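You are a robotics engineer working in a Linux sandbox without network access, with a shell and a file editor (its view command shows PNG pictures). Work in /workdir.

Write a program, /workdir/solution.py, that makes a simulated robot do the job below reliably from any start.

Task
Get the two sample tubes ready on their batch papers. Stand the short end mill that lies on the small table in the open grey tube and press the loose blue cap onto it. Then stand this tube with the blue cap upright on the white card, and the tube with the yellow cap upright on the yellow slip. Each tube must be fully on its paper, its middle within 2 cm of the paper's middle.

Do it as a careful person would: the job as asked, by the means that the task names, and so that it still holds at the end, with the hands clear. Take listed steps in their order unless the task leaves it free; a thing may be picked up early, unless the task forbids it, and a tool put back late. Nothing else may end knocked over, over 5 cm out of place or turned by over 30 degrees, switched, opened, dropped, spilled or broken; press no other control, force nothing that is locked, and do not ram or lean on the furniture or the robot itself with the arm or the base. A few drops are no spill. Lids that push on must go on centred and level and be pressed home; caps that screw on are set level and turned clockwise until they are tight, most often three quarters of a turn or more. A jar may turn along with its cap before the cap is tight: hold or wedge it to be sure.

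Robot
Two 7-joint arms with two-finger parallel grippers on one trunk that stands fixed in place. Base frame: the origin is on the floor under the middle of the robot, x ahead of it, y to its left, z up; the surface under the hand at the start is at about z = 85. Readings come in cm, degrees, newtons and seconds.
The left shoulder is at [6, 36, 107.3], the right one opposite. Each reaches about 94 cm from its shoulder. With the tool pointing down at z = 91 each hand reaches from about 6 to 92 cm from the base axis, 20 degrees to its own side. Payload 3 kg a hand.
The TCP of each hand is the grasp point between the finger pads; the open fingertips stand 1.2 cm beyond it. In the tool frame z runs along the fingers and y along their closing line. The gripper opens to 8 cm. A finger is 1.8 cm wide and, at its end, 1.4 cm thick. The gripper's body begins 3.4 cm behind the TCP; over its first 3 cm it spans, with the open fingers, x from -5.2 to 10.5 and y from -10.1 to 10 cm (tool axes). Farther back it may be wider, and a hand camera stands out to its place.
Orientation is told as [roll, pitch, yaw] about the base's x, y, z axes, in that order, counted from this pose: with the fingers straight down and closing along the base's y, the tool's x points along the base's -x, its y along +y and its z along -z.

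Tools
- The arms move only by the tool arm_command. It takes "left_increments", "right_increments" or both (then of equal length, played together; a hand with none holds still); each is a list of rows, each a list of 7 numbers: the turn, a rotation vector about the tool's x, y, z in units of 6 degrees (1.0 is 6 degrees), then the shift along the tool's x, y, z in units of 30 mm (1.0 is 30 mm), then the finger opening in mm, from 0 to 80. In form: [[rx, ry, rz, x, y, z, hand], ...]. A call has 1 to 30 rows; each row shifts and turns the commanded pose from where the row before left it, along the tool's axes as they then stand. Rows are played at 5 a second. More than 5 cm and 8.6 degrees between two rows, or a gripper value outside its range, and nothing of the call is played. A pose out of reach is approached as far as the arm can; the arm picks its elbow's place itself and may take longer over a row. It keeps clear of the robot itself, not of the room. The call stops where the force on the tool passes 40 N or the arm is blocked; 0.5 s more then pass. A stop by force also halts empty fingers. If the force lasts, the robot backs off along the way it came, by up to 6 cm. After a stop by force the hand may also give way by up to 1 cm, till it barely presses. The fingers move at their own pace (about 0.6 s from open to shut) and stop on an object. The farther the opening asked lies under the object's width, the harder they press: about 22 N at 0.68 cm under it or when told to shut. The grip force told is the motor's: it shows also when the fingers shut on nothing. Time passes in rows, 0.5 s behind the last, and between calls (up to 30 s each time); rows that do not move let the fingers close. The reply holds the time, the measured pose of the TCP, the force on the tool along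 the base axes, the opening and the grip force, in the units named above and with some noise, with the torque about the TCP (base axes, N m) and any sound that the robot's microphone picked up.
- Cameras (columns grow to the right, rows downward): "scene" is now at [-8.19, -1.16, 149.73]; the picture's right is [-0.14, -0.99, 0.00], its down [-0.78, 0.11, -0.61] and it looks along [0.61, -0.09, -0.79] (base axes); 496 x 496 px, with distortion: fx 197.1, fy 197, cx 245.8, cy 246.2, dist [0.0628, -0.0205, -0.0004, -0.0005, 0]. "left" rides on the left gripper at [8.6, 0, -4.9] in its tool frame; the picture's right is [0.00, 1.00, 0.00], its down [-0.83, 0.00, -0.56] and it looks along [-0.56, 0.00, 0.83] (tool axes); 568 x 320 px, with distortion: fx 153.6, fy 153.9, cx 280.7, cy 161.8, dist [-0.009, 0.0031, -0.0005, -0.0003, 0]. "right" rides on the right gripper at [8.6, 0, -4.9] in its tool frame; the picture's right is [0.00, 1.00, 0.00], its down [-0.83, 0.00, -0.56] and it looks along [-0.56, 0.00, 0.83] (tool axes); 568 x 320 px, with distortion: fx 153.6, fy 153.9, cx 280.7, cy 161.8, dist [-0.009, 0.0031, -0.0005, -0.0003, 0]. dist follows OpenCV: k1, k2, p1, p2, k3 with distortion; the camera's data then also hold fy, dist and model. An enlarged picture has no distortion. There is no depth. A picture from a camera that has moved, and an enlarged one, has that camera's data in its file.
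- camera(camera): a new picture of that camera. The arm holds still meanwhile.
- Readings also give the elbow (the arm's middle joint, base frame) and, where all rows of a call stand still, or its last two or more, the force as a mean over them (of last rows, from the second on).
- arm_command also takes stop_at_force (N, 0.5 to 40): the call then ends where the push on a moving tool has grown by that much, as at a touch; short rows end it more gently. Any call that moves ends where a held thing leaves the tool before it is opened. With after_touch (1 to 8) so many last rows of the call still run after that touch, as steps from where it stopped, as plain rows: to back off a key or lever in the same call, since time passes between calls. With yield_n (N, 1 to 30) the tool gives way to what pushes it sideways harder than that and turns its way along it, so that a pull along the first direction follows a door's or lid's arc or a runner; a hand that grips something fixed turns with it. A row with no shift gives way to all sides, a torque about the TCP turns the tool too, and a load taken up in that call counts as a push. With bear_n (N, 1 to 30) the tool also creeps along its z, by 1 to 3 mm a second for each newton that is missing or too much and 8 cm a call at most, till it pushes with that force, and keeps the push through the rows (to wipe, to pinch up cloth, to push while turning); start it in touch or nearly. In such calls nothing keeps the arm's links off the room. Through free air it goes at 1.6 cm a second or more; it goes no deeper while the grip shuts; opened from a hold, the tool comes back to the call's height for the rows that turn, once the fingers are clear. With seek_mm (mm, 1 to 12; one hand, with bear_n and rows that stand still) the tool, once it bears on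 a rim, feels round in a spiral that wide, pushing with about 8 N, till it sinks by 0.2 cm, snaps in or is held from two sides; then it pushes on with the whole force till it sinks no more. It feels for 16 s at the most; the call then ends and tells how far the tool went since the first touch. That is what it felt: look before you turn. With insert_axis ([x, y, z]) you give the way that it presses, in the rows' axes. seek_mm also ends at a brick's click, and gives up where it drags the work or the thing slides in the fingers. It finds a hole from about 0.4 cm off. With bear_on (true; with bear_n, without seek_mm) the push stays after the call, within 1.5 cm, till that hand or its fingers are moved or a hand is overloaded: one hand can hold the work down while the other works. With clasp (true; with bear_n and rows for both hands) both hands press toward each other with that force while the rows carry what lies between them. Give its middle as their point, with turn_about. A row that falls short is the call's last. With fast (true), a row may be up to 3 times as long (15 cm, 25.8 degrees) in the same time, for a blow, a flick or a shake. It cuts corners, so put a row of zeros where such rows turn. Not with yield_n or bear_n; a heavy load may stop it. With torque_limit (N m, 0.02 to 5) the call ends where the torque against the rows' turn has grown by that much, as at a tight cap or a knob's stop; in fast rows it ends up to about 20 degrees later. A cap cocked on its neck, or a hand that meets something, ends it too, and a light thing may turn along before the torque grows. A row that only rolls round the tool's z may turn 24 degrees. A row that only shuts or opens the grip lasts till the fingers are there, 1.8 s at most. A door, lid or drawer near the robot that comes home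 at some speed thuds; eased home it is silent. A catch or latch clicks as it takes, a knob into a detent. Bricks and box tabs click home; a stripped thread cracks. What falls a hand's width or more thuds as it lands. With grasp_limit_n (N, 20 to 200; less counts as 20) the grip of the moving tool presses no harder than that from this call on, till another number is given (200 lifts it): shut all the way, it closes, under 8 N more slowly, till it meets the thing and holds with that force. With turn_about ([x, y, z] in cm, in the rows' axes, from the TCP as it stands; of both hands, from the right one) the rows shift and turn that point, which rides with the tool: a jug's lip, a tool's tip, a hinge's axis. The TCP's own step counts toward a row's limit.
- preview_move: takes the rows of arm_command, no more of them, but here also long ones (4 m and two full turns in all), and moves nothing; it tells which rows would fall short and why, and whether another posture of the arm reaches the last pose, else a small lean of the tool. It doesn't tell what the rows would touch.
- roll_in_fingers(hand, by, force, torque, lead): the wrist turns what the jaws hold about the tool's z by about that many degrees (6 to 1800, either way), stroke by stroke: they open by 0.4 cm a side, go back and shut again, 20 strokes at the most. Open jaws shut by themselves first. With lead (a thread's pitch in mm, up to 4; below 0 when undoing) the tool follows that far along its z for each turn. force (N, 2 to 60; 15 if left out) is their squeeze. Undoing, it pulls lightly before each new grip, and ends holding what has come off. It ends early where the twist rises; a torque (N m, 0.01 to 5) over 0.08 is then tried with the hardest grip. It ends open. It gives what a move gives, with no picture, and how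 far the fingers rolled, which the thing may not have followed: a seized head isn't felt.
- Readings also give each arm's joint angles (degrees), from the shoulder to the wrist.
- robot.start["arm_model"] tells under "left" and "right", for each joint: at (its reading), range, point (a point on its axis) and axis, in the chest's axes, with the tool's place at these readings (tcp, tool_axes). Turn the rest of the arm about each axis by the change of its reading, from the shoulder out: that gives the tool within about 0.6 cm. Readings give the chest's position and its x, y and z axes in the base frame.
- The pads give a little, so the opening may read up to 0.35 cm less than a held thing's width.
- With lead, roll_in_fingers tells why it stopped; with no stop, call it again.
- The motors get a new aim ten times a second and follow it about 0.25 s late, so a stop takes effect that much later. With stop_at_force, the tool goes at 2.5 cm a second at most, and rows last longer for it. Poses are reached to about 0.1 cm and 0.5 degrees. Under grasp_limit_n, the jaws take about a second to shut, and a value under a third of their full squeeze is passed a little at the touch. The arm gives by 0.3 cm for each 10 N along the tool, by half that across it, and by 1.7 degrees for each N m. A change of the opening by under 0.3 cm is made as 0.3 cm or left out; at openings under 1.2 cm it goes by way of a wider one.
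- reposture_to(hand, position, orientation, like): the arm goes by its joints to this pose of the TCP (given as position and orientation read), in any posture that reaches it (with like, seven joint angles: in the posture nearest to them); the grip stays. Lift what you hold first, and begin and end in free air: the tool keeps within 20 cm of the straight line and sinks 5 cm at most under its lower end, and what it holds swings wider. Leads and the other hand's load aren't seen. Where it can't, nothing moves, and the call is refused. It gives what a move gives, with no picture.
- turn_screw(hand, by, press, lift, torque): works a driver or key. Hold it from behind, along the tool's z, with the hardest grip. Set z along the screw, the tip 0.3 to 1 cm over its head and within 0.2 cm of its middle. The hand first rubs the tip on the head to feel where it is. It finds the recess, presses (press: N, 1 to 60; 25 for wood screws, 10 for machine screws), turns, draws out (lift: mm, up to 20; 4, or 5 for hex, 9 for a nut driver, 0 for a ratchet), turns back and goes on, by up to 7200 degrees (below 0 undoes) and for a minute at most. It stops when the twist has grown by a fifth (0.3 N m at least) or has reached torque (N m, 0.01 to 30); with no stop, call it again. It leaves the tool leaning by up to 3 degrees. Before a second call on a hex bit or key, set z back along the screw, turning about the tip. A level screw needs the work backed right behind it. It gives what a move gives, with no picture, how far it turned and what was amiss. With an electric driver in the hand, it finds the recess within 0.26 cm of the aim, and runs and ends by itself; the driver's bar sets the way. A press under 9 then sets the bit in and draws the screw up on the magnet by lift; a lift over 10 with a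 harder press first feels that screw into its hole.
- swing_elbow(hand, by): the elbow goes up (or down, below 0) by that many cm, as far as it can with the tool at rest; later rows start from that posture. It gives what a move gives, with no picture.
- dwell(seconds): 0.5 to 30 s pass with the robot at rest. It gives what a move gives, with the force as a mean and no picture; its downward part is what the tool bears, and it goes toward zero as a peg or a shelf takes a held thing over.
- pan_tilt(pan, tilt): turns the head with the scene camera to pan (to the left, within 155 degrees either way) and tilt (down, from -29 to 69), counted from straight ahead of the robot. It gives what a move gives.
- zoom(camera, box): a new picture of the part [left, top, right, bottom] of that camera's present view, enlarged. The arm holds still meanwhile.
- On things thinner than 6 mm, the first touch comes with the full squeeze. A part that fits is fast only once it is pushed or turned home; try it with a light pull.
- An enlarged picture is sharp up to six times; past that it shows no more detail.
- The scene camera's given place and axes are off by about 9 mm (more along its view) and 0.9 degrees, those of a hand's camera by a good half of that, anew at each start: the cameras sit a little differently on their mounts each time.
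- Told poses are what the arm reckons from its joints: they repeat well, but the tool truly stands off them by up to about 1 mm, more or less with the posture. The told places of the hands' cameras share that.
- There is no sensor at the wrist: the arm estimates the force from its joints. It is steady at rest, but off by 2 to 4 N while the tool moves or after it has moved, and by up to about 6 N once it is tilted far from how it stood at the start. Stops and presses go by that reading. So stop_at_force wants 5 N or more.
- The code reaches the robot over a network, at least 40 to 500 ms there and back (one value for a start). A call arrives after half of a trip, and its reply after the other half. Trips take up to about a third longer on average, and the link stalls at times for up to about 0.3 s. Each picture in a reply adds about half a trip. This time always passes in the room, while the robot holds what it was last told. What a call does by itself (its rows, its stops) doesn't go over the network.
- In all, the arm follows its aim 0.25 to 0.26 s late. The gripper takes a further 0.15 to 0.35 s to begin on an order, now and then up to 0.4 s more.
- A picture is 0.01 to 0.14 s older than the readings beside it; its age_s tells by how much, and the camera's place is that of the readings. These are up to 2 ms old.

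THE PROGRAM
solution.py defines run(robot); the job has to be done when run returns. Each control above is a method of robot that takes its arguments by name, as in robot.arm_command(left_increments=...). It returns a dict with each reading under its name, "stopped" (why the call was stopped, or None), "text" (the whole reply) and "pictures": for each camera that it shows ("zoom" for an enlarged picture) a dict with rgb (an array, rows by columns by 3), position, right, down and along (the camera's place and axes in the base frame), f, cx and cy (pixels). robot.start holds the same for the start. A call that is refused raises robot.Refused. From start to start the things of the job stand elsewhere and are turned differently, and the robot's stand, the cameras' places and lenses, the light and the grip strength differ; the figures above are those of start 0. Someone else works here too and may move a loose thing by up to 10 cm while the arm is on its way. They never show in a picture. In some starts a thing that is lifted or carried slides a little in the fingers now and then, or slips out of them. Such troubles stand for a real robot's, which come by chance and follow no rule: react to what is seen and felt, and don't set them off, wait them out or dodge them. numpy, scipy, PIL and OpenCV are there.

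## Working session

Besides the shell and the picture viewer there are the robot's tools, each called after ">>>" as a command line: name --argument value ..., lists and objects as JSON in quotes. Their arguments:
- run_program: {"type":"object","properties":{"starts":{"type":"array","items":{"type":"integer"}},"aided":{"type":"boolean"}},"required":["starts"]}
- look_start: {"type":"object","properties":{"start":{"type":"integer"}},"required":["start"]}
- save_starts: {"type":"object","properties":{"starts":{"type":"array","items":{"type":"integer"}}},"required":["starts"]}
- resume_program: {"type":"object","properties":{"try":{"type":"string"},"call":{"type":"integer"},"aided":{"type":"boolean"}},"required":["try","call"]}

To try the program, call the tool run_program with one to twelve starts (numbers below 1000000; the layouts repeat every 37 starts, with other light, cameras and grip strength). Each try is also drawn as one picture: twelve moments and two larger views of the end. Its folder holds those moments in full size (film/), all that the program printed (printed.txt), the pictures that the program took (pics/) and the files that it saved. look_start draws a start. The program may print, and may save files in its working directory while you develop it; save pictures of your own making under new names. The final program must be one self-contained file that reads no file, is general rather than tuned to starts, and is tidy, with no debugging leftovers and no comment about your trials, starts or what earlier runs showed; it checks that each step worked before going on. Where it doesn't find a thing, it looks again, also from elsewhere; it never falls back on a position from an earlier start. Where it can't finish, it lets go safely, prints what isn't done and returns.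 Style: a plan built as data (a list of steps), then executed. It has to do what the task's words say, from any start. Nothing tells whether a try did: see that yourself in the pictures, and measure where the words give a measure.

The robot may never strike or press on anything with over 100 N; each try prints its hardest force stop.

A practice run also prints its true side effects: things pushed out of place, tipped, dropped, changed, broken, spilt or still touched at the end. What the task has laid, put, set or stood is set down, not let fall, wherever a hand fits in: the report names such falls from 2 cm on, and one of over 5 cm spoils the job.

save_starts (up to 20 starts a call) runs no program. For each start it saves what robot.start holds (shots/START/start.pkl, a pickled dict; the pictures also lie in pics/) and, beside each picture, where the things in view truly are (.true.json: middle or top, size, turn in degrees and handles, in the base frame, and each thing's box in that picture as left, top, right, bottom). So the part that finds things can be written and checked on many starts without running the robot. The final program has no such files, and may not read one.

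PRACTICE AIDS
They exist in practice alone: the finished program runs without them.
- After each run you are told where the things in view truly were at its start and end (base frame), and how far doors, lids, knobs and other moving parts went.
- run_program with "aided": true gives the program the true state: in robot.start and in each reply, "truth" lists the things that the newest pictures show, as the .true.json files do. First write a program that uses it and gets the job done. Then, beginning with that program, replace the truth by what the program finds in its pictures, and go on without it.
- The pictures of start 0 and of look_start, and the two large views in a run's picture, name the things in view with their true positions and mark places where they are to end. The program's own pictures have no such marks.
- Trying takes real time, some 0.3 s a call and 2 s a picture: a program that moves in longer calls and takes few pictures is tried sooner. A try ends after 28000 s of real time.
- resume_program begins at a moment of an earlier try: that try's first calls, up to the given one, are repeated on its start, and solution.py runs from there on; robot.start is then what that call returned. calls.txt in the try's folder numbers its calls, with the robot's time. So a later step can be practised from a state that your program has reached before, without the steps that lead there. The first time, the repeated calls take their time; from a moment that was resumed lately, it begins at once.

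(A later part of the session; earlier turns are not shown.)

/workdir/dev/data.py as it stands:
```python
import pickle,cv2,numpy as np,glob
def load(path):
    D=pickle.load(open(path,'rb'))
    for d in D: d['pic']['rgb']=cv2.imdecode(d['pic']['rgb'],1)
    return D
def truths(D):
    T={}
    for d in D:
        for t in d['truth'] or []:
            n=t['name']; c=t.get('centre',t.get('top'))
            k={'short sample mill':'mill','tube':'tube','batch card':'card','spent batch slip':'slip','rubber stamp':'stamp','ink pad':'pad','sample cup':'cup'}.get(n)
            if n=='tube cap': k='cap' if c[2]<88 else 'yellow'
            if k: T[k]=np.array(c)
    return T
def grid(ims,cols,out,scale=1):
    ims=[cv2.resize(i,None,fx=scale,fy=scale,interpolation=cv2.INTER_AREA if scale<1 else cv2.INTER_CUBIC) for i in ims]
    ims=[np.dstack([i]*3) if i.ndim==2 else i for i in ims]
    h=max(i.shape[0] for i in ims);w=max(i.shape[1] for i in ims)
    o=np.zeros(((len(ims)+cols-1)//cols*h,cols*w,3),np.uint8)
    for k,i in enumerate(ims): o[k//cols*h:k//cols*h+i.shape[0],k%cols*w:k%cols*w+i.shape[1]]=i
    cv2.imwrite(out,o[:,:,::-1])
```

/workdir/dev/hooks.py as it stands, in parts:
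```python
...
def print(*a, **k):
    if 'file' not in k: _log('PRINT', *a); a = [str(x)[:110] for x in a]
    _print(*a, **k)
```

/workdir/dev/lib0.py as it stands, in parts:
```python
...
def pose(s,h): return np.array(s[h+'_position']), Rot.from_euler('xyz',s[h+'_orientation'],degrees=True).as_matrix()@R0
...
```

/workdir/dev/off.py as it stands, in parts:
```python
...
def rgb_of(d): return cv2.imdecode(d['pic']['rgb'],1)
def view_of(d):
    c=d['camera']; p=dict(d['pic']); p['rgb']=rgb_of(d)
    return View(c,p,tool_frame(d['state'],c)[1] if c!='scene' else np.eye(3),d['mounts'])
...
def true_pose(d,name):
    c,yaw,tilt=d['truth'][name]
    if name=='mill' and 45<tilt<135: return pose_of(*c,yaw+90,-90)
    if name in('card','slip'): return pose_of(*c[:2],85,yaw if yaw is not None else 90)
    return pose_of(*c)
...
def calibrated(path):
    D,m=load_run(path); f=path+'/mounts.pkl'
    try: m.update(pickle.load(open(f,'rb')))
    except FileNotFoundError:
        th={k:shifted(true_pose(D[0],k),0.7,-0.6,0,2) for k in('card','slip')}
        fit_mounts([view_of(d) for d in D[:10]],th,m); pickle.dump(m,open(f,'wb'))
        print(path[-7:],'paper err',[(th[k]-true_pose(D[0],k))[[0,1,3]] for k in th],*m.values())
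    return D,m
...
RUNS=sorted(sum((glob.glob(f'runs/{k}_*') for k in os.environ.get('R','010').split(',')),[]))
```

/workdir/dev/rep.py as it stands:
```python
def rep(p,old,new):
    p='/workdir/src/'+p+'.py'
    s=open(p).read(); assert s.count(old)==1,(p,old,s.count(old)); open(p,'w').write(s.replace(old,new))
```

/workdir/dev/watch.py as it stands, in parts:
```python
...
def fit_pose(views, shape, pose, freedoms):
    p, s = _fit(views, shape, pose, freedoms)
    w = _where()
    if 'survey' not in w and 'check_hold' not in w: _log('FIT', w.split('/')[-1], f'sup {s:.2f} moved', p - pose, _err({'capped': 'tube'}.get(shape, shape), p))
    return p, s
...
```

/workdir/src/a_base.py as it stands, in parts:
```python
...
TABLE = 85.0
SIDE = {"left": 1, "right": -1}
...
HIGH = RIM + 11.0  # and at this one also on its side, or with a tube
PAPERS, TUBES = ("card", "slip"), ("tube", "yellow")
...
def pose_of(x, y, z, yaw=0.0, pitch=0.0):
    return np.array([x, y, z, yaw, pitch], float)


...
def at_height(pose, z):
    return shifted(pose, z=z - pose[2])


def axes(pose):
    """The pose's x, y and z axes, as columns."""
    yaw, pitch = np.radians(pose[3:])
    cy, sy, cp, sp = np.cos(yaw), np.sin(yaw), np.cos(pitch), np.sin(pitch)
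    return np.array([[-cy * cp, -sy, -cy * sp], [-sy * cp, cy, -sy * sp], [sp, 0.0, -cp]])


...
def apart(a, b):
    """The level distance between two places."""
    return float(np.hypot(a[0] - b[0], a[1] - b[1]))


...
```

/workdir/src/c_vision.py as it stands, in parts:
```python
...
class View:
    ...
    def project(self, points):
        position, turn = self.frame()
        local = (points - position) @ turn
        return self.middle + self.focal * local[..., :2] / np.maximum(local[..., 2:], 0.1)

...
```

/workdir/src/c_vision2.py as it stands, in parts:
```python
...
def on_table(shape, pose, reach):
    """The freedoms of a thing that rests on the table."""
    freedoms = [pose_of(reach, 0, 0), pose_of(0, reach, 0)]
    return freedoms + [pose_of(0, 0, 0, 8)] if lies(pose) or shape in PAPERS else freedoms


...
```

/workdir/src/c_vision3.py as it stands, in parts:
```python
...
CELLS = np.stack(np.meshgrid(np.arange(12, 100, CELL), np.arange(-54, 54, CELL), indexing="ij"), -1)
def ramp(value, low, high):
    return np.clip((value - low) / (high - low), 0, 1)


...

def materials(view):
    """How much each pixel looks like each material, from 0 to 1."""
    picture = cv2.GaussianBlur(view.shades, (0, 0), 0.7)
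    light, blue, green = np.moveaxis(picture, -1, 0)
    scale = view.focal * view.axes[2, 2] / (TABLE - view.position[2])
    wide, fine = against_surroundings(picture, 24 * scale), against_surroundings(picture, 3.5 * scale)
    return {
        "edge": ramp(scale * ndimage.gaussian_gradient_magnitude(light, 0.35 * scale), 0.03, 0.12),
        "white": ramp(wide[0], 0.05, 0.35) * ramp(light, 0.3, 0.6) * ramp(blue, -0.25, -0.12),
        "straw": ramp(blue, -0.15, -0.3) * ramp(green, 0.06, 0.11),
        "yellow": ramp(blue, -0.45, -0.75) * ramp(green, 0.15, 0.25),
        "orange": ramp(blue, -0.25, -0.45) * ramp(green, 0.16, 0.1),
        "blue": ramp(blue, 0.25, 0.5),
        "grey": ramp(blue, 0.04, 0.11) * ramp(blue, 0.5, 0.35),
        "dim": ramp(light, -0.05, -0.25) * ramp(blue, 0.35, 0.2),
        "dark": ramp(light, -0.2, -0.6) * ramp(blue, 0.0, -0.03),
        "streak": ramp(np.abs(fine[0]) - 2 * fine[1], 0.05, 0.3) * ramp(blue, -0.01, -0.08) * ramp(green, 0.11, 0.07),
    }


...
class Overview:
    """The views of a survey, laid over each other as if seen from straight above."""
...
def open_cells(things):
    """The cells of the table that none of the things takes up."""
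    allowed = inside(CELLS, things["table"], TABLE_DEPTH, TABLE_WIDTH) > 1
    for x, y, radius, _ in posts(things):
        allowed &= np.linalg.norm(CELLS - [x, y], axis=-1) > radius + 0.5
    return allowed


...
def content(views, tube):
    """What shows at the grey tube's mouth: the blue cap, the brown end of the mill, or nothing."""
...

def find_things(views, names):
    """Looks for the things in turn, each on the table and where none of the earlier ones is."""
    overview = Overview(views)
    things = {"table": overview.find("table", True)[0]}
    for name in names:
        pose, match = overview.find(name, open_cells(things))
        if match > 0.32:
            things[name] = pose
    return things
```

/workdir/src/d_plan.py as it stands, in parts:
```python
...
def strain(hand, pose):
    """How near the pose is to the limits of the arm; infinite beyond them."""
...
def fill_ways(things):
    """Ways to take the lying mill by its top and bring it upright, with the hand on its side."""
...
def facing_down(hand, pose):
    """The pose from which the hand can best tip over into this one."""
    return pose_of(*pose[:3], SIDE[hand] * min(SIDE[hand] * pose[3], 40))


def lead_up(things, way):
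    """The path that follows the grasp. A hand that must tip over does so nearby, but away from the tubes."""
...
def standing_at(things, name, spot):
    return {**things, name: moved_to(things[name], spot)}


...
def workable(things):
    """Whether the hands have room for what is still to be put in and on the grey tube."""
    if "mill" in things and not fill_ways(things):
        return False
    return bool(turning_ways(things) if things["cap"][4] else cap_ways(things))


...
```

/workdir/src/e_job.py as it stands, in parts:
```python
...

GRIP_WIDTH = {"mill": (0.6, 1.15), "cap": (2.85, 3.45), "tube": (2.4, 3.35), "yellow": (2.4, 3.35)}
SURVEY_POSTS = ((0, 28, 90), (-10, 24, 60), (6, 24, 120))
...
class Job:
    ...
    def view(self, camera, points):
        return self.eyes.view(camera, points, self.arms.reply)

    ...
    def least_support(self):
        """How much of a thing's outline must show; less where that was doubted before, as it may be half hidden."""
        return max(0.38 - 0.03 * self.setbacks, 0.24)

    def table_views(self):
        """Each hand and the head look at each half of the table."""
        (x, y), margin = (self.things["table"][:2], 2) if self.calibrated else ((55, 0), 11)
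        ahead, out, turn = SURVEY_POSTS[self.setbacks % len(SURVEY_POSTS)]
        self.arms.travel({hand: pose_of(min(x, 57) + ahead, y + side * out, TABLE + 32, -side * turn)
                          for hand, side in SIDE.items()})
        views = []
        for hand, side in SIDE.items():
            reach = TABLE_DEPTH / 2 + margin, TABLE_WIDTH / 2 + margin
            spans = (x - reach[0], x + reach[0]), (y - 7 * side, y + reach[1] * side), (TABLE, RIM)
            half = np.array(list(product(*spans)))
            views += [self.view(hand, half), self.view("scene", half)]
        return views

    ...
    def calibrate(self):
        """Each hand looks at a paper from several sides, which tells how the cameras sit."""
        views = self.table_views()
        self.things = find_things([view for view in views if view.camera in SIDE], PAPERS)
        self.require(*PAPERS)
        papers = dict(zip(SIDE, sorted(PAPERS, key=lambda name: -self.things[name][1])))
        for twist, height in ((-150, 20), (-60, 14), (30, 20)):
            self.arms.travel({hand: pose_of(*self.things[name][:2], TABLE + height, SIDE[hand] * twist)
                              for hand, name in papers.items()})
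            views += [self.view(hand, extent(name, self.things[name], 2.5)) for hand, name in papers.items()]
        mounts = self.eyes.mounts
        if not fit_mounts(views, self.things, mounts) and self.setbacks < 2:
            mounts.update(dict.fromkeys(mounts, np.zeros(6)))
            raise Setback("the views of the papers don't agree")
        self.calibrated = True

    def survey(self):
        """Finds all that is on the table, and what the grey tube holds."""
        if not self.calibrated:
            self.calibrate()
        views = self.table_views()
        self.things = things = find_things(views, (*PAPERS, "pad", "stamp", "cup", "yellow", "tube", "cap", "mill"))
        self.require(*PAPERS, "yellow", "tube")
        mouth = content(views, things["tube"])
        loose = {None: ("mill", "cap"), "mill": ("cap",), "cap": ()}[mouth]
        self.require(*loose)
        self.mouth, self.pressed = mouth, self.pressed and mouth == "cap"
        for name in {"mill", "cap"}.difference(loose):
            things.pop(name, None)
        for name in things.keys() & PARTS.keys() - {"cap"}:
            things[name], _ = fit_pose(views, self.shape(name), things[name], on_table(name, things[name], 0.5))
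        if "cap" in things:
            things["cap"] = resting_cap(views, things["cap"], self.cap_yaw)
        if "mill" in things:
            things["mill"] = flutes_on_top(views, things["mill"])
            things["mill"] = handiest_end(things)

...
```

```bash
cd /workdir && cat > dev/t30.py <<'E'
exec(open('dev/off.py').read())
def scene(tube, yellow=(55.9,15.6), dx=0):
    return dict(table=pose_of(65,-5,85), card=pose_of(83,-29,85,90), slip=pose_of(81,15,85,90), pad=pose_of(48,-27,85.8,0), stamp=pose_of(65,-32,88.9), cup=pose_of(45,-5,88),
      yellow=pose_of(*yellow,89.7), tube=pose_of(*tube,89.7), cap=pose_of(69.2,-19,85.7), mill=pose_of(71.6,2.2,85.5,180.8,-90))
for tube in ((68.3,7.3),(63,-2.7),(63,-12)):
    th=scene(tube)
    print(tube, workable(th))
    for w in fill_ways(th)[:8]:
        print('  ',w.hand,round(w.cost,2),w.grasp,w.release, strain(w.hand,w.grasp), strain(w.hand,w.release))
    for w in fill_ways(th)[:1]:
        for p in [w.grasp,*lead_up(th,w),at_height(w.release,HIGH),w.release]: print('      ',p,strain(w.hand,p))
E
python3 dev/t30.py; sed -n 76,82p runs/025_start27/log.txt | cut -c1-300; cat start0/*.json 2>/dev/null | head -5; ls start0 dev
```

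```text
(68.3, 7.3) False
(63, -2.7) True
   left 5.16 [  75.55    2.26   86.27 -179.2     0.  ] [63.38 -2.03 95.5  60.   90.  ] 2.3174900293363114 1.1531555527478847
       [  75.55    2.26   86.27 -179.2     0.  ] 2.3174900293363114
       [  75.55    2.26   97.9  -179.2     0.  ] 2.5024787061542035
       [75.55  2.26 97.9  40.    0.  ] 2.365301161260865
       [ 72.    6.  105.4  60.   90. ] 2.3307104440796422
       [ 63.38  -2.03 105.4   60.    90.  ] 0.9641249996436162
       [63.38 -2.03 95.5  60.   90.  ] 1.1531555527478847
(63, -12) True
   left 5.26 [  75.55    2.26   86.27 -179.2     0.  ] [ 63.38 -11.33  95.5   60.    90.  ] 2.3174900293363114 2.4425378035642247
       [  75.55    2.26   86.27 -179.2     0.  ] 2.3174900293363114
       [  75.55    2.26   97.9  -179.2     0.  ] 2.5024787061542035
       [75.55  2.26 97.9  40.    0.  ] 2.365301161260865
       [ 72.    3.  105.4  60.   90. ] 2.420967669761236
       [ 63.38 -11.33 105.4   60.    90.  ] 2.2603876675501517
       [ 63.38 -11.33  95.5   60.    90.  ] 2.4425378035642247
[ 70   82.6]    fill/choose r [ 51.8  -33.68 117.96] [-0.  0. 62.] F [1.0, 0.3, 1.2] w 7.99 0.1 e-39  
[ 71   84.2]    fill/choose r [ 45.24 -34.46 119.01] [-0.  0. 28.] F [0.3, 0.2, -0.2] w 7.99 0.1 e-39  
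[ 72   85.7]    fill/choose r [ 39.96 -34.97 119.94] [-0. -0. -0.] F [-0.3, 1.1, -0.1] w 7.99 0.1 e-38  
[ 73   86.5]    fill/choose r [ 40.01 -34.98 119.94] [-0. -0.  0.] F [0.1, 0.7, 0.3] w 7.99 0.0 e-38  
[ 74   86.5] PREVIEW left hand would fall short: row 12 (row 12: the arm is stretched; short by 2.2 cm and 23.0 degrees; another posture of the arm reaches the last pose)
[ 75   88.2]    fill/carry/choose l [ 51.84  26.64 117.9 ] [  0.  -0. -62.] F [-0.7, -1.5, -1.1] w 7.99 0.1 e39  
[ 76   89.8]    fill/carry/choose l [ 45.3   31.36 119.13] [  0.   0. -28.] F [0.7, -0.3, 2.4] w 7.99 0.1 e40  
dev:
aided.py
build.py
data.py
final_v1.py
hooks.py
layouts.py
lib0.py
m.png
mont.py
off.py
rep.py
show.py
sq
sum.py
sup.py
t1.py
t10.py
t11.py
t12.py
t13.py
t14.py
t15.py
t16.py
t17.py
t18.py
t19.py
t2.py
t20.py
t21.py
t22.py
t23.py
t24.py
t25.py
t26.py
t27.py
t3.py
t30.py
t4.py
t5.py
t6.py
t7.py
t8.py
t9.py
unused.py
watch.py

start0:
pics
```

```bash
cd /workdir && cat > dev/t31.py <<'E'
exec(open('dev/off.py').read())
def span(hand,pose):
    along = axes(pose)[:, 2]
    wrist = pose[:3] - 20.7 * along
    reach = wrist - [6, 36 * SIDE[hand], 107.3]
    return np.hypot(reach @ along, np.linalg.norm(np.cross(reach, along)) - 8.8)
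for p in np.linspace(pose_of(75.55,2.26,97.9,40,0),pose_of(72,6,105.4,60,90),10): print(p, round(span('left',p),1))
print()
a=pose_of(72.8,-5.97,105.4,105,88); b=facing_down('left',at_height(a,HIGH+1))
for p in np.linspace(a,b,10): print(p, round(span('left',p),1))
E
python3 dev/t31.py; cat dev/layouts.py | head -30; ls shots | wc -l; grep -l "workable" dev/t*.py
```

```text
[75.55  2.26 97.9  40.    0.  ] 69.4
[75.16  2.68 98.73 42.22 10.  ] 70.5
[74.76  3.09 99.57 44.44 20.  ] 71.4
[ 74.37   3.51 100.4   46.67  30.  ] 72.0
[ 73.97   3.92 101.23  48.89  40.  ] 72.3
[ 73.58   4.34 102.07  51.11  50.  ] 72.3
[ 73.18   4.75 102.9   53.33  60.  ] 71.9
[ 72.79   5.17 103.73  55.56  70.  ] 71.3
[ 72.39   5.58 104.57  57.78  80.  ] 70.3
[ 72.    6.  105.4  60.   90. ] 69.2

[ 72.8   -5.97 105.4  105.    88.  ] 58.3
[ 72.8   -5.97 105.51  97.78  78.22] 59.9
[ 72.8   -5.97 105.62  90.56  68.44] 62.2
[ 72.8   -5.97 105.73  83.33  58.67] 64.9
[ 72.8   -5.97 105.84  76.11  48.89] 67.6
[ 72.8   -5.97 105.96  68.89  39.11] 70.1
[ 72.8   -5.97 106.07  61.67  29.33] 72.1
[ 72.8   -5.97 106.18  54.44  19.56] 73.2
[ 72.8   -5.97 106.29  47.22   9.78] 73.5
[ 72.8   -5.97 106.4   40.     0.  ] 72.8
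import json,glob,numpy as np
def layout(s):
    T={}
    for f in glob.glob(f'/workdir/shots/{s}/pics/*.true.json'):
        for t in json.load(open(f))['things']:
            n=t['name']; c=t.get('centre',t.get('top'))
            k={'short sample mill':'mill','tube':'tube','batch card':'card','spent batch slip':'slip','rubber stamp':'stamp','ink pad':'pad','sample cup':'cup'}.get(n)
            if n=='tube cap': k='cap' if c[2]<88 else 'yellow'
            if k: T[k]=(np.array(c),t.get('yaw'))
    return T
if __name__=='__main__':
    for s in range(20):
        T=layout(s)
        print(s,' '.join(f"{k}({T[k][0][0]:.0f},{T[k][0][1]:.0f})"+(f"{T[k][1]:.0f}" if k in('mill','card') else '') if k in T else k+'?' for k in('mill','tube','yellow','cap','card','slip','stamp','pad','cup')))
20
dev/t30.py
dev/t5.py
```

```bash
cd /workdir && ls runs/024_start32 runs/024_start32/pics | head -80; cat runs/024_start32/printed.txt | head; sed -n 1,400p runs/024_start32/calls.txt | cut -c1-120 | sed -n 55,110p; grep -n -E "SURVEY|PREVIEW|PRINT" runs/025_start32/log.txt | cut -c1-420
```

```text
runs/024_start32:
calls.txt
film
film.png
pics
printed.txt
solution.py

runs/024_start32/pics:
000_left.json
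000_left.png
000_right.json
000_right.png
000_scene.json
000_scene.png
002_scene.json
002_scene.png
008_zoom.json
008_zoom.png
009_zoom.json
009_zoom.png
010_zoom.json
010_zoom.png
011_zoom.json
011_zoom.png
016_zoom.json
016_zoom.png
017_zoom.json
017_zoom.png
023_zoom.json
023_zoom.png
024_zoom.json
024_zoom.png
030_zoom.json
030_zoom.png
031_zoom.json
031_zoom.png
040_zoom.json
040_zoom.png
041_zoom.json
041_zoom.png
042_zoom.json
042_zoom.png
043_zoom.json
043_zoom.png
058_zoom.json
058_zoom.png
059_zoom.json
059_zoom.png
075_zoom.json
075_zoom.png
076_zoom.json
076_zoom.png
080_zoom.json
080_zoom.png
081_zoom.json
081_zoom.png
101_zoom.json
101_zoom.png
102_zoom.json
102_zoom.png
103_zoom.json
103_zoom.png
104_zoom.json
104_zoom.png
111_zoom.json
111_zoom.png
112_zoom.json
112_zoom.png
113_zoom.json
113_zoom.png
114_zoom.json
114_zoom.png
124_zoom.json
124_zoom.png
125_zoom.json
125_zoom.png
126_zoom.json
126_zoom.png
127_zoom.json
setback: the tube is nowhere to be seen
setback: the tube is nowhere to be seen
setback: the tube is nowhere to be seen
setback: the tube is nowhere to be seen
setback: the tube is nowhere to be seen
setback: the tube is nowhere to be seen
setback: the tube is nowhere to be seen
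setback: the tube is nowhere to be seen
setback: the tube is nowhere to be seen
setback: the tube is nowhere to be seen
55 72.2 s arm_command
56 73.7 s arm_command
57 75.4 s arm_command
58 78.9 s arm_command
59 82.2 s arm_command
60 84.3 s arm_command
61 84.5 s zoom
62 84.9 s zoom
63 88.8 s arm_command
64 90.0 s arm_command
65 90.3 s zoom
66 90.6 s zoom
67 92.0 s arm_command
68 94.3 s arm_command
69 97.8 s arm_command
70 99.4 s arm_command
71 103.3 s arm_command
72 104.8 s arm_command
73 106.5 s arm_command
74 108.2 s arm_command
75 109.2 s swing_elbow
76 110.5 s swing_elbow
77 112.2 s arm_command
78 113.6 s swing_elbow
79 115.3 s arm_command
80 116.3 s swing_elbow
81 117.4 s arm_command
82 117.6 s zoom
83 117.9 s zoom
84 118.2 s zoom
85 118.5 s zoom
86 122.3 s swing_elbow
87 124.2 s arm_command
88 125.2 s swing_elbow
89 126.2 s swing_elbow
90 127.5 s arm_command
91 127.7 s zoom
92 128.0 s zoom
93 128.3 s zoom
94 128.7 s zoom
95 132.1 s swing_elbow
96 133.1 s swing_elbow
97 135.0 s arm_command
98 136.0 s swing_elbow
99 137.0 s swing_elbow
100 138.7 s arm_command
101 139.8 s arm_command
102 140.1 s zoom
103 140.4 s zoom
104 140.7 s zoom
105 140.9 s zoom
106 145.4 s arm_command
107 146.7 s arm_command
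108 146.9 s zoom
109 147.2 s zoom
110 147.6 s zoom
43:[ 37   38.5] SURVEY None table[49.8  0.   0. ]0.56 card[ 68.1 -24.1  90.1]0.86 slip[65.9 20.1 90.2]0.93 pad[ 33.  -22.2   0. ]0.81 stamp[ 50.2 -27.2   0. ]0.61 cup[30.  0.  0.]0.78 yellow[39.4 31.1  0. ]0.52 tube[ 55.8 -27.5   0. ]0.51 cap[ 54.1 -14.1   0. ]0.89 mill[ 56.5   7.  180.7]0.56
90:[ 85  115.8] SURVEY mill table[49.8  0.   0. ]0.58 card[ 68.1 -24.1  90.1]0.85 slip[65.9 20.  90.2]0.94 pad[ 33.  -22.2   0. ]0.81 stamp[ 50.2 -27.2   0. ]0.62 cup[30.  0.  0.]0.79 yellow[39.2 31.   0. ]0.52 tube[ 55.8 -27.5   0. ]0.34 cap[ 54.1 -14.1   0. ]0.91 mill[ 48.  -23.5 160. ]0.20
147:[140  198.8] SURVEY cap table[49.8  0.   0. ]0.58 card[ 68.1 -24.1  90.1]0.85 slip[65.9 20.1 90.3]0.94 pad[ 33.  -22.2   0. ]0.81 stamp[ 50.2 -27.2   0. ]0.62 cup[30.  0.  0.]0.79 yellow[39.2 31.   0. ]0.51 tube[ 56.  -27.4   0. ]0.54 cap[ 57.8 -24.5   0. ]0.17 mill[ 49.5 -31.5 100. ]0.21
185:[178  252.2] SURVEY cap table[49.8  0.   0. ]0.59 card[ 68.1 -24.1  90.2]0.54 slip[65.9 20.1 90.3]0.94 pad[ 33.  -22.2   0. ]0.81 stamp[ 50.2 -27.2   0. ]0.62 cup[30.  0.  0.]0.78 yellow[39.2 31.   0. ]0.52 tube[ 68.2 -24.    0. ]0.51 cap[ 72.8 -20.8   0. ]0.23 mill[ 49.5 -31.5 100. ]0.21
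221:[214  305.8] SURVEY cap table[49.8  0.   0. ]0.60 card[ 68.1 -24.1  90.2]0.52 slip[65.9 20.1 90.1]0.68 pad[ 33.  -22.2   0. ]0.81 stamp[ 50.2 -27.2   0. ]0.63 cup[30.  0.  0.]0.79 yellow[65.9 20.3  0. ]0.45 tube[ 68.2 -24.    0. ]0.52 cap[ 74.2 -19.5   0. ]0.23 mill[ 48.  -23.5 160. ]0.21
222:[214  305.8] PRINT all steps done
```

```bash
cd /workdir && for m in None mill cap; do echo "== $m"; grep -h "SURVEY $m" runs/0{1[5-9],2}*/log.txt | python3 -c "
import sys,re,numpy as np
R={}
for l in sys.stdin:
    for k,s,b in re.findall(r'(\w+)\[[^\]]*\](\d\.\d\d)(!!)?',l): R.setdefault(k,[]).append(float(s))
for k,v in R.items(): print(k,len(v),np.percentile(v,[0,2,10,50,90,100]).round(2))
"; done; cat dev/t10.py
```

```text
== None
table 91 [0.37 0.4  0.45 0.49 0.57 0.61]
card 91 [0.67 0.69 0.74 0.86 0.9  0.91]
slip 91 [0.81 0.86 0.92 0.95 0.96 0.96]
pad 91 [0.71 0.71 0.74 0.78 0.84 0.85]
stamp 91 [0.52 0.54 0.57 0.62 0.64 0.67]
cup 91 [0.37 0.39 0.55 0.75 0.8  0.83]
yellow 91 [0.47 0.48 0.52 0.58 0.64 0.67]
tube 91 [0.1  0.1  0.17 0.59 0.68 0.7 ]
cap 91 [0.53 0.68 0.8  0.9  0.92 0.94]
mill 91 [0.35 0.48 0.56 0.67 0.81 0.88]
== mill
table 60 [0.37 0.41 0.46 0.47 0.57 0.61]
card 60 [0.67 0.68 0.8  0.89 0.9  0.91]
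slip 60 [0.9  0.92 0.94 0.95 0.96 0.96]
pad 60 [0.73 0.74 0.76 0.78 0.84 0.86]
stamp 60 [0.55 0.57 0.61 0.63 0.65 0.67]
cup 60 [0.51 0.54 0.58 0.72 0.8  0.83]
yellow 60 [0.45 0.5  0.56 0.62 0.63 0.65]
tube 60 [0.34 0.41 0.49 0.59 0.63 0.69]
cap 60 [0.65 0.66 0.68 0.89 0.92 0.93]
mill 60 [0.19 0.2  0.2  0.22 0.23 0.26]
== cap
table 115 [0.43 0.43 0.47 0.52 0.6  0.62]
card 115 [0.48 0.49 0.52 0.6  0.88 0.91]
slip 115 [0.65 0.67 0.68 0.94 0.96 0.96]
pad 115 [0.73 0.74 0.76 0.78 0.85 0.86]
stamp 115 [0.56 0.58 0.61 0.63 0.65 0.66]
cup 115 [0.51 0.53 0.55 0.75 0.8  0.83]
yellow 115 [0.43 0.43 0.44 0.56 0.63 0.64]
tube 115 [0.45 0.46 0.48 0.54 0.64 0.69]
cap 115 [0.   0.01 0.17 0.23 0.23 0.26]
mill 115 [0.19 0.19 0.2  0.22 0.24 0.27]
exec(open('dev/off.py').read())
def surveys(D):
    S=[d for d in D if d['name'].endswith('survey/table_views')]
    return [S[i:i+4] for i in range(0,len(S),4)]
res={}; t0=time.time(); find=Overview.find; rival={}
def spy(self,shape,allowed):
    p,s=find(self,shape,allowed); last[shape]=s
    if shape in ('card','slip'): rival.setdefault(shape,[]).append((find(self,shape,allowed&(np.linalg.norm(CELLS-p[:2],axis=-1)>10))[1],s))
    return p,s
Overview.find=spy
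for r in RUNS[int(sys.argv[1])::2]:
    D,m=calibrated(r)
    for S in surveys(D)[:9]:
        last={}; V=[view_of(d) for d in S]; d=S[-1]
        if any(20<d['truth'][k][2]<160 for k in('tube','yellow')): continue
        capped=apart(d['truth']['cap'][0],d['truth']['tube'][0])<0.5; filled=apart(d['truth']['mill'][0],d['truth']['tube'][0])<1
        th=find_things(V,('card','slip','pad','stamp','cup','yellow','tube','cap','mill'))
        c=content(V,th['tube'])
        if c!=('cap' if capped else 'mill' if filled else None): print(r,d['n'],'content',c)
        for k,s in last.items():
            if k=='table': res.setdefault((k,True),[]).append((s,0)); continue
            present={'cap':not capped,'mill':not filled}.get(k,True); e=apart(th[k],d['truth'][k][0]) if k in th else 99
            if present and e>1: print(r,d['n'],k,th.get(k),round(s,2),d['truth'][k])
            res.setdefault((k,present),[]).append((s,e))
for k,a in sorted(res.items()):
    a=np.array(a); print(k,len(a),'score',np.percentile(a[:,0],[0,10,50,100]),*(('err',np.percentile(a[:,1],[50,100])) if k[1] else ''))
for k,a in rival.items(): a=np.array(a); print(k,'rival max',a[:,0].max(),'ratio',(a[:,0]/a[:,1]).max())
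print(time.time()-t0)
```

```bash
cd /workdir && cat > dev/t32.py <<'E'
exec(open('dev/off.py').read())
D,m=calibrated('runs/025_start32')
S=[d for d in D if d['name']=='survey/table_views']
ims=[]
for d in S[4:8]:
    v=view_of(d); im=rgb_of(d); c=v.project(true_pose(d,'tube')[:3]).astype(int); h=60
    im=cv2.copyMakeBorder(im,h,h,h,h,cv2.BORDER_CONSTANT)
    x,y=np.clip(c,0,v.size)
    crop=im[y:y+2*h,x:x+2*h]; ims.append(cv2.resize(crop,(360,360),interpolation=cv2.INTER_CUBIC))
    g=(materials(v)['grey']*255).astype(np.uint8); g=cv2.copyMakeBorder(g,h,h,h,h,cv2.BORDER_CONSTANT)[y:y+2*h,x:x+2*h]
    ims.append(cv2.cvtColor(cv2.resize(g,(360,360)),cv2.COLOR_GRAY2RGB)); print(d['camera'],c,v.size)
out=np.vstack([np.hstack(ims[0::2]),np.hstack(ims[1::2])])
cv2.imwrite('dev/m.png',out[...,::-1])
E
python3 dev/t32.py
```

```text
left [300 307] [568 319]
scene [624 177] [496 496]
right [239 121] [568 319]
scene [294 177] [496 496]
```

View /workdir/dev/m.png

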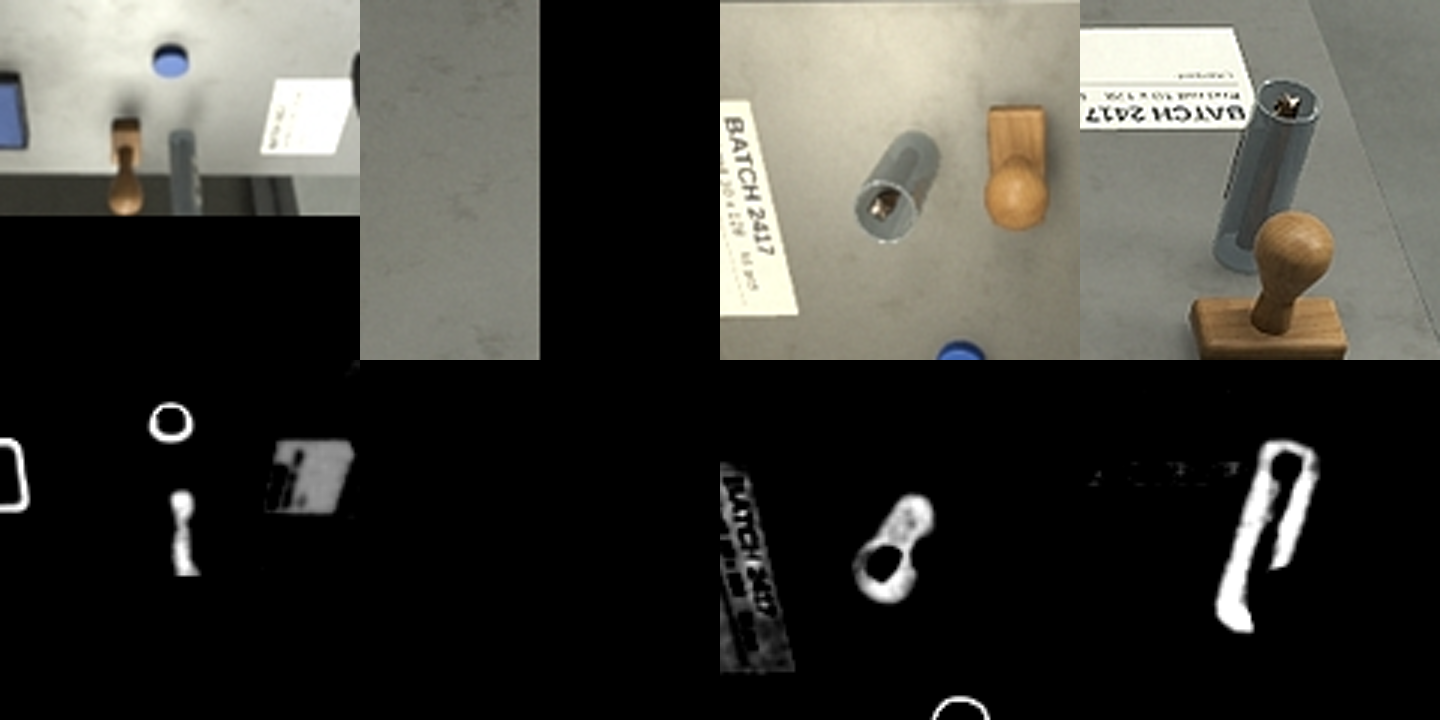

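```bash
cd /workdir && cat > dev/t33.py <<'E'
exec(open('dev/off.py').read())
def surveys(D):
    S=[d for d in D if d['name'].endswith('survey/table_views')]
    return [S[i:i+4] for i in range(0,len(S),4)]
find=Overview.find; rows=[]
def spy(self,shape,allowed):
    p,s=find(self,shape,allowed)
    if shape in ('tube','yellow','cap','mill'):
        q,r=find(self,shape,allowed&(np.linalg.norm(CELLS-p[:2],axis=-1)>5)); last[shape]=(p,s,q,r)
    return p,s
Overview.find=spy
for r in RUNS[int(sys.argv[1])::2]:
    try: D,m=calibrated(r)
    except Exception as e: continue
    for S in surveys(D)[:4]:
        if len(S)<4: continue
        last={}; V=[view_of(d) for d in S]; d=S[-1]
        if not d['truth'] or any(20<d['truth'][k][2]<160 for k in('tube','yellow')): continue
        capped=apart(d['truth']['cap'][0],d['truth']['tube'][0])<0.5; filled=apart(d['truth']['mill'][0],d['truth']['tube'][0])<1
        th=find_things(V,('card','slip','pad','stamp','cup','yellow','tube','cap','mill'))
        for k,(p,s,q,rv) in last.items():
            if k=='cap' and capped or k=='mill' and filled: continue
            sh='capped' if k=='tube' and capped else k
            a=fit_pose(V,sh,p,on_table(sh,p,0.5))[1]; b=fit_pose(V,sh,q,on_table(sh,q,0.5))[1]
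            rows.append((k+('C' if capped else 'F' if filled else 'E')*(k=='tube'),s,rv,a,b,r,d['n']))
pickle.dump(rows,open(f'/tmp/rows{sys.argv[1]}.pkl','wb'))
E
export OMP_NUM_THREADS=1; ls runs | cut -c1-3 | uniq -c | tail -12; R=016,017,018,019,020,025 timeout 560 python3 dev/t33.py 0 & R=016,017,018,019,020,025 timeout 560 python3 dev/t33.py 1; wait
python3 - <<'E'
import pickle,numpy as np
rows=sum((pickle.load(open(f'/tmp/rows{i}.pkl','rb')) for i in (0,1)),[])
for k in sorted({r[0] for r in rows}):
    a=np.array([r[1:5] for r in rows if r[0]==k],float)
    print(k,len(a),'match',np.percentile(a[:,0],[0,5,50]).round(2),'rival',np.percentile(a[:,1],[50,95,100]).round(2),'sup',np.percentile(a[:,2],[0,5,50]).round(2),'rivalsup',np.percentile(a[:,3],[50,95,100]).round(2))
E
```

```text
      1 014
      1 015
     10 016
     12 017
      9 018
      2 019
      1 020
      7 021
      1 022
      1 023
     10 024
      4 025
cap 113 match [0.53 0.74 0.9 ] rival [0. 0. 0.] sup [0.45 0.93 1.  ] rivalsup [0.07 0.26 0.29]
mill 78 match [0.35 0.52 0.69] rival [0.31 0.35 0.46] sup [0.47 0.58 0.74] rivalsup [0.32 0.45 0.48]
tubeC 36 match [0.5  0.51 0.59] rival [0.12 0.2  0.22] sup [0.7  0.77 0.92] rivalsup [0.16 0.25 0.35]
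tubeE 78 match [0.5  0.53 0.6 ] rival [0.13 0.18 0.26] sup [0.61 0.71 0.88] rivalsup [0.23 0.35 0.43]
tubeF 35 match [0.34 0.42 0.56] rival [0.14 0.21 0.25] sup [0.67 0.74 0.88] rivalsup [0.26 0.4  0.43]
yellow 149 match [0.45 0.5  0.59] rival [0.34 0.41 0.42] sup [0.52 0.58 0.85] rivalsup [0.36 0.42 0.54]
```

```bash
cd /workdir && cat > dev/t34.py <<'E'
exec(open('dev/off.py').read())
def surveys(D):
    S=[d for d in D if d['name'].endswith('survey/table_views')]
    return [S[i:i+4] for i in range(0,len(S),4)]
rows=[]
for r in RUNS[int(sys.argv[1])::2]:
    try: D,m=calibrated(r)
    except Exception as e: continue
    for S in surveys(D)[:4]:
        if len(S)<4: continue
        V=[view_of(d) for d in S]; d=S[-1]
        if not d['truth'] or any(20<d['truth'][k][2]<160 for k in('tube','yellow')): continue
        capped=apart(d['truth']['cap'][0],d['truth']['tube'][0])<0.5; filled=apart(d['truth']['mill'][0],d['truth']['tube'][0])<1
        th=find_things(V,('card','slip','pad','stamp','cup','yellow'))
        o=Overview(V); base=[mm['grey'] for mm in o.materials]; allowed=open_cells(th); near=np.linalg.norm(CELLS-d['truth']['tube'][0][:2],axis=-1)
        out=[]
        for size in (0,1.0,1.5,2.0):
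            for v,mm,g in zip(V,o.materials,base):
                scale = v.focal * v.axes[2, 2] / (TABLE - v.position[2]); k=int(size*scale)|1
                mm['grey']=cv2.morphologyEx(g,cv2.MORPH_CLOSE,np.ones((k,k),np.uint8))
            p,s=o.find('tube',allowed&(near<4)); q,rv=o.find('tube',allowed&(near>5))
            out+=[s,rv,apart(p,d['truth']['tube'][0])]
        rows.append(('C' if capped else 'F' if filled else 'E',*out,r,d['n']))
pickle.dump(rows,open(f'/tmp/rows{sys.argv[1]}.pkl','wb'))
E
export OMP_NUM_THREADS=1; R=016,017,018,019,020,025 timeout 560 python3 dev/t34.py 0 & R=016,017,018,019,020,025 timeout 560 python3 dev/t34.py 1; wait
python3 - <<'E'
import pickle,numpy as np
rows=sum((pickle.load(open(f'/tmp/rows{i}.pkl','rb')) for i in (0,1)),[])
for k in sorted({r[0] for r in rows}):
    A=np.array([r[1:13] for r in rows if r[0]==k],float)
    for j in range(4):
        a=A[:,3*j:3*j+3]
        print(k,j,len(a),'match',np.percentile(a[:,0],[0,5,50]).round(2),'rival',np.percentile(a[:,1],[50,95,100]).round(2),'margin',np.percentile(a[:,0]-a[:,1],[0,5]).round(2),'err',np.percentile(a[:,2],[50,100]).round(2))
E
```

```text
C 0 36 match [0.5  0.51 0.59] rival [0.12 0.2  0.22] margin [0.29 0.38] err [0.18 0.41]
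C 1 36 match [0.52 0.54 0.62] rival [0.12 0.2  0.22] margin [0.32 0.39] err [0.18 0.41]
C 2 36 match [0.53 0.55 0.65] rival [0.12 0.2  0.21] margin [0.35 0.44] err [0.18 0.41]
C 3 36 match [0.53 0.56 0.66] rival [0.12 0.19 0.2 ] margin [0.36 0.45] err [0.15 0.41]
E 0 78 match [0.5  0.53 0.6 ] rival [0.13 0.18 0.26] margin [0.25 0.35] err [0.15 0.46]
E 1 78 match [0.54 0.55 0.63] rival [0.13 0.18 0.26] margin [0.29 0.4 ] err [0.15 0.85]
E 2 78 match [0.56 0.58 0.65] rival [0.14 0.18 0.25] margin [0.36 0.43] err [0.15 1.05]
E 3 78 match [0.56 0.58 0.66] rival [0.14 0.19 0.25] margin [0.38 0.43] err [0.15 1.05]
F 0 35 match [0.34 0.42 0.56] rival [0.13 0.21 0.25] margin [0.23 0.25] err [0.14 0.46]
F 1 35 match [0.41 0.49 0.62] rival [0.14 0.22 0.25] margin [0.28 0.31] err [0.14 0.46]
F 2 35 match [0.45 0.53 0.64] rival [0.15 0.21 0.24] margin [0.35 0.36] err [0.14 0.85]
F 3 35 match [0.49 0.55 0.65] rival [0.15 0.21 0.24] margin [0.37 0.38] err [0.14 1.05]
```

```bash
cd /workdir && ls src && cat dev/rep.py && python3 - <<'E'
import sys; sys.path.insert(0,'dev')
from rep import rep
import glob
f=[g for g in glob.glob('src/c_vision*.py') if 'def materials' in open(g).read()][0][4:-3]; print(f)
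rep(f,'''    return {
        "edge":''','''    grey = ramp(blue, 0.04, 0.11) * ramp(blue, 0.5, 0.35)
    return {
        "edge":''')
rep(f,'''        "grey": ramp(blue, 0.04, 0.11) * ramp(blue, 0.5, 0.35),''','''        "grey": ndimage.grey_closing(grey, size=int(1.5 * scale) | 1),  # the mill shows through the tube's wall''')
rep(f,'''def find_things(views, names):''','''def find_things(views, names, least_match):''')
rep(f,'''        if match > 0.32:
            things[name] = pose''','''        if match > least_match:
            things[name] = pose''')
rep('e_job','''find_things([view for view in views if view.camera in SIDE], PAPERS)''','''find_things([view for view in views if view.camera in SIDE], PAPERS, self.least_match())''')
rep('e_job','''        self.things = things = find_things(views, (*PAPERS, "pad", "stamp", "cup", "yellow", "tube", "cap", "mill"))
''','''        self.things = things = find_things(views, THINGS, self.least_match())
''')
rep('e_job','''GRIP_WIDTH = {''','''THINGS = (*PAPERS, "pad", "stamp", "cup", "yellow", "tube", "cap", "mill")
GRIP_WIDTH = {''')
rep('e_job','''    def table_views(self):''','''    def least_match(self):
        return self.least_support() - 0.06

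    def table_views(self):''')
rep('e_job','''on_table(name, things[name], 0.5))
        if "cap" in things''','''on_table(name, things[name], 1.0))
        if "cap" in things''')
E
cat > dev/t35.py <<'E'
exec(open('dev/off.py').read())
def surveys(D):
    S=[d for d in D if d['name'].endswith('survey/table_views')]
    return [S[i:i+4] for i in range(0,len(S),4)]
rows=[]
for r in RUNS[int(sys.argv[1])::2]:
    try: D,m=calibrated(r)
    except Exception as e: continue
    for S in surveys(D)[:4]:
        if len(S)<4: continue
        V=[view_of(d) for d in S]; d=S[-1]
        if not d['truth'] or any(20<d['truth'][k][2]<160 for k in('tube','yellow')): continue
        capped=apart(d['truth']['cap'][0],d['truth']['tube'][0])<0.5; filled=apart(d['truth']['mill'][0],d['truth']['tube'][0])<1
        th=find_things(V,THINGS,0.32)
        if 'tube' in th:
            c=content(V,th['tube'])
            if c!=('cap' if capped else 'mill' if filled else None): print(r,d['n'],'content',c)
        for k in ('card','slip','yellow','tube','mill'):
            if k=='mill' and filled: continue
            if k not in th: print('missing',r,d['n'],k); continue
            sh='capped' if k=='tube' and capped else k
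            e=[apart(th[k],d['truth'][k][0])]+[apart(fit_pose(V,sh,th[k],on_table(sh,th[k],x))[0],d['truth'][k][0]) for x in (0.5,1.0)]
            rows.append((k,*e))
            if e[0]>0.7 or e[2]>0.5: print(r,d['n'],k,np.round(e,2))
pickle.dump(rows,open(f'/tmp/rows{sys.argv[1]}.pkl','wb'))
E
export OMP_NUM_THREADS=1; R=016,017,018,019,020,025 timeout 560 python3 dev/t35.py 0 & R=016,017,018,019,020,025 timeout 560 python3 dev/t35.py 1; wait
python3 - <<'E'
import pickle,numpy as np
rows=sum((pickle.load(open(f'/tmp/rows{i}.pkl','rb')) for i in (0,1)),[])
for k in sorted({r[0] for r in rows}):
    a=np.array([r[1:] for r in rows if r[0]==k],float)
    print(k,len(a),*(np.percentile(a[:,j],[50,95,100]).round(2) for j in range(3)))
E
```

```text
a_base.py
b_arms.py
c_vision.py
c_vision2.py
c_vision3.py
d_plan.py
e_job.py
def rep(p,old,new):
    p='/workdir/src/'+p+'.py'
    s=open(p).read(); assert s.count(old)==1,(p,old,s.count(old)); open(p,'w').write(s.replace(old,new))
c_vision3
runs/017_start85 167 yellow [0.27 0.52 0.51]
runs/017_start78 36 tube [1.05 0.06 0.07]
runs/017_start78 77 tube [0.85 0.08 0.08]
card 149 [0.   0.25 0.35] [0.08 0.13 0.17] [0.08 0.13 0.17]
mill 78 [0.07 0.28 0.43] [0.23 0.39 0.43] [0.23 0.39 0.42]
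slip 149 [0.   0.25 0.35] [0.09 0.17 0.21] [0.09 0.17 0.21]
tube 149 [0.15 0.35 1.05] [0.12 0.27 0.33] [0.12 0.27 0.33]
yellow 149 [0.11 0.29 0.55] [0.16 0.4  0.52] [0.16 0.38 0.51]
```

```bash
cd /workdir && cat runs/0{1[4-9],2}*/printed.txt | cut -c1-90 | sort | uniq -c | sort -rn | head -30; grep -h -B3 "is not where it was" runs/0{1[4-9],2}*/log.txt | grep -o -E "(mill|cap|tube|yellow|card|slip)\[[^]]*\]t[0-9]+" | head -30
```

```text
     52 all steps done
     25 setback: the tube is nowhere to be seen
      6 setback: the fingers did not close on the mill
      3 setback: stopped in row 5 (right hand): the held thing left the tool; the commanded pose i
      3 not done: stand the end mill in the grey tube; press the blue cap onto the grey tube; stan
      2 setback: the cap did not go over the rim
      2 setback: stopped in row 9 (right hand): the held thing left the tool; the commanded pose i
      2 setback: stopped in row 6 (right hand): the held thing left the tool; the commanded pose i
      2 setback: stopped in row 12 (right hand): the held thing left the tool; the commanded pose 
      2 setback: a hand fell short of its aim
      1 setback: the tube is not where it was
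      1 setback: the tube did not meet the table
      1 setback: the mill is not where it was
      1 setback: stopped in row 8 (right hand): the held thing left the tool; the commanded pose i
      1 setback: stopped in row 4 (right hand): the held thing left the tool; the commanded pose i
      1 setback: stopped in row 4 (left hand): the held thing left the tool; the commanded pose is
      1 setback: stopped in row 1 (right hand): the held thing left the tool; the commanded pose i
      1 right [49.58, -6.94, 86.26] 0.0
      1 right [40.06, -35.02, 120.0] 8.0
      1 left [60.4, 7.05, 86.2] 2.99
      1 left [40.03, 34.97, 120.0] 8.0
      1 [(0.0, 1.25, 1.2), (-20.0, 1.47, 1.44), (-25.0, 1.52, 1.47), (-30.0, 1.53, 1.49), (-35.0, 
      1 [('short sample mill', [58.0, -0.8, 85.5])]
      1 [('short sample mill', [47.6, -11.5, 85.5])]
      1 KeyError: 'enough'
      1 )
      1   File "solution.py", line 1470, in _survey3
      1   File "solution.py", line 1332, in run
      1     ~~~~~~~~~~^^
      1     ~~~~^^^^^^^^^^^^^
```

>>> save_starts --starts '[20,21,22,23,24,25,26,27,28,29,30,31,32,33,34,35,36]'

```text
shots/20: start.pkl, pics/000_scene.true.json, pics/000_right.true.json, pics/000_left.true.json
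shots/21: start.pkl, pics/000_scene.true.json, pics/000_right.true.json, pics/000_left.true.json
shots/22: start.pkl, pics/000_scene.true.json, pics/000_right.true.json, pics/000_left.true.json
shots/23: start.pkl, pics/000_scene.true.json, pics/000_right.true.json, pics/000_left.true.json
shots/24: start.pkl, pics/000_scene.true.json, pics/000_right.true.json, pics/000_left.true.json
shots/25: start.pkl, pics/000_scene.true.json, pics/000_right.true.json, pics/000_left.true.json
shots/26: start.pkl, pics/000_scene.true.json, pics/000_right.true.json, pics/000_left.true.json
shots/27: start.pkl, pics/000_scene.true.json, pics/000_right.true.json, pics/000_left.true.json
shots/28: start.pkl, pics/000_scene.true.json, pics/000_right.true.json, pics/000_left.true.json
shots/29: start.pkl, pics/000_scene.true.json, pics/000_right.true.json, pics/000_left.true.json
shots/30: start.pkl, pics/000_scene.true.json, pics/000_right.true.json, pics/000_left.true.json
shots/31: start.pkl, pics/000_scene.true.json, pics/000_right.true.json, pics/000_left.true.json
shots/32: start.pkl, pics/000_scene.true.json, pics/000_right.true.json, pics/000_left.true.json
shots/33: start.pkl, pics/000_scene.true.json, pics/000_right.true.json, pics/000_left.true.json
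shots/34: start.pkl, pics/000_scene.true.json, pics/000_right.true.json, pics/000_left.true.json
shots/35: start.pkl, pics/000_scene.true.json, pics/000_right.true.json, pics/000_left.true.json
shots/36: start.pkl, pics/000_scene.true.json, pics/000_right.true.json, pics/000_left.true.json
```

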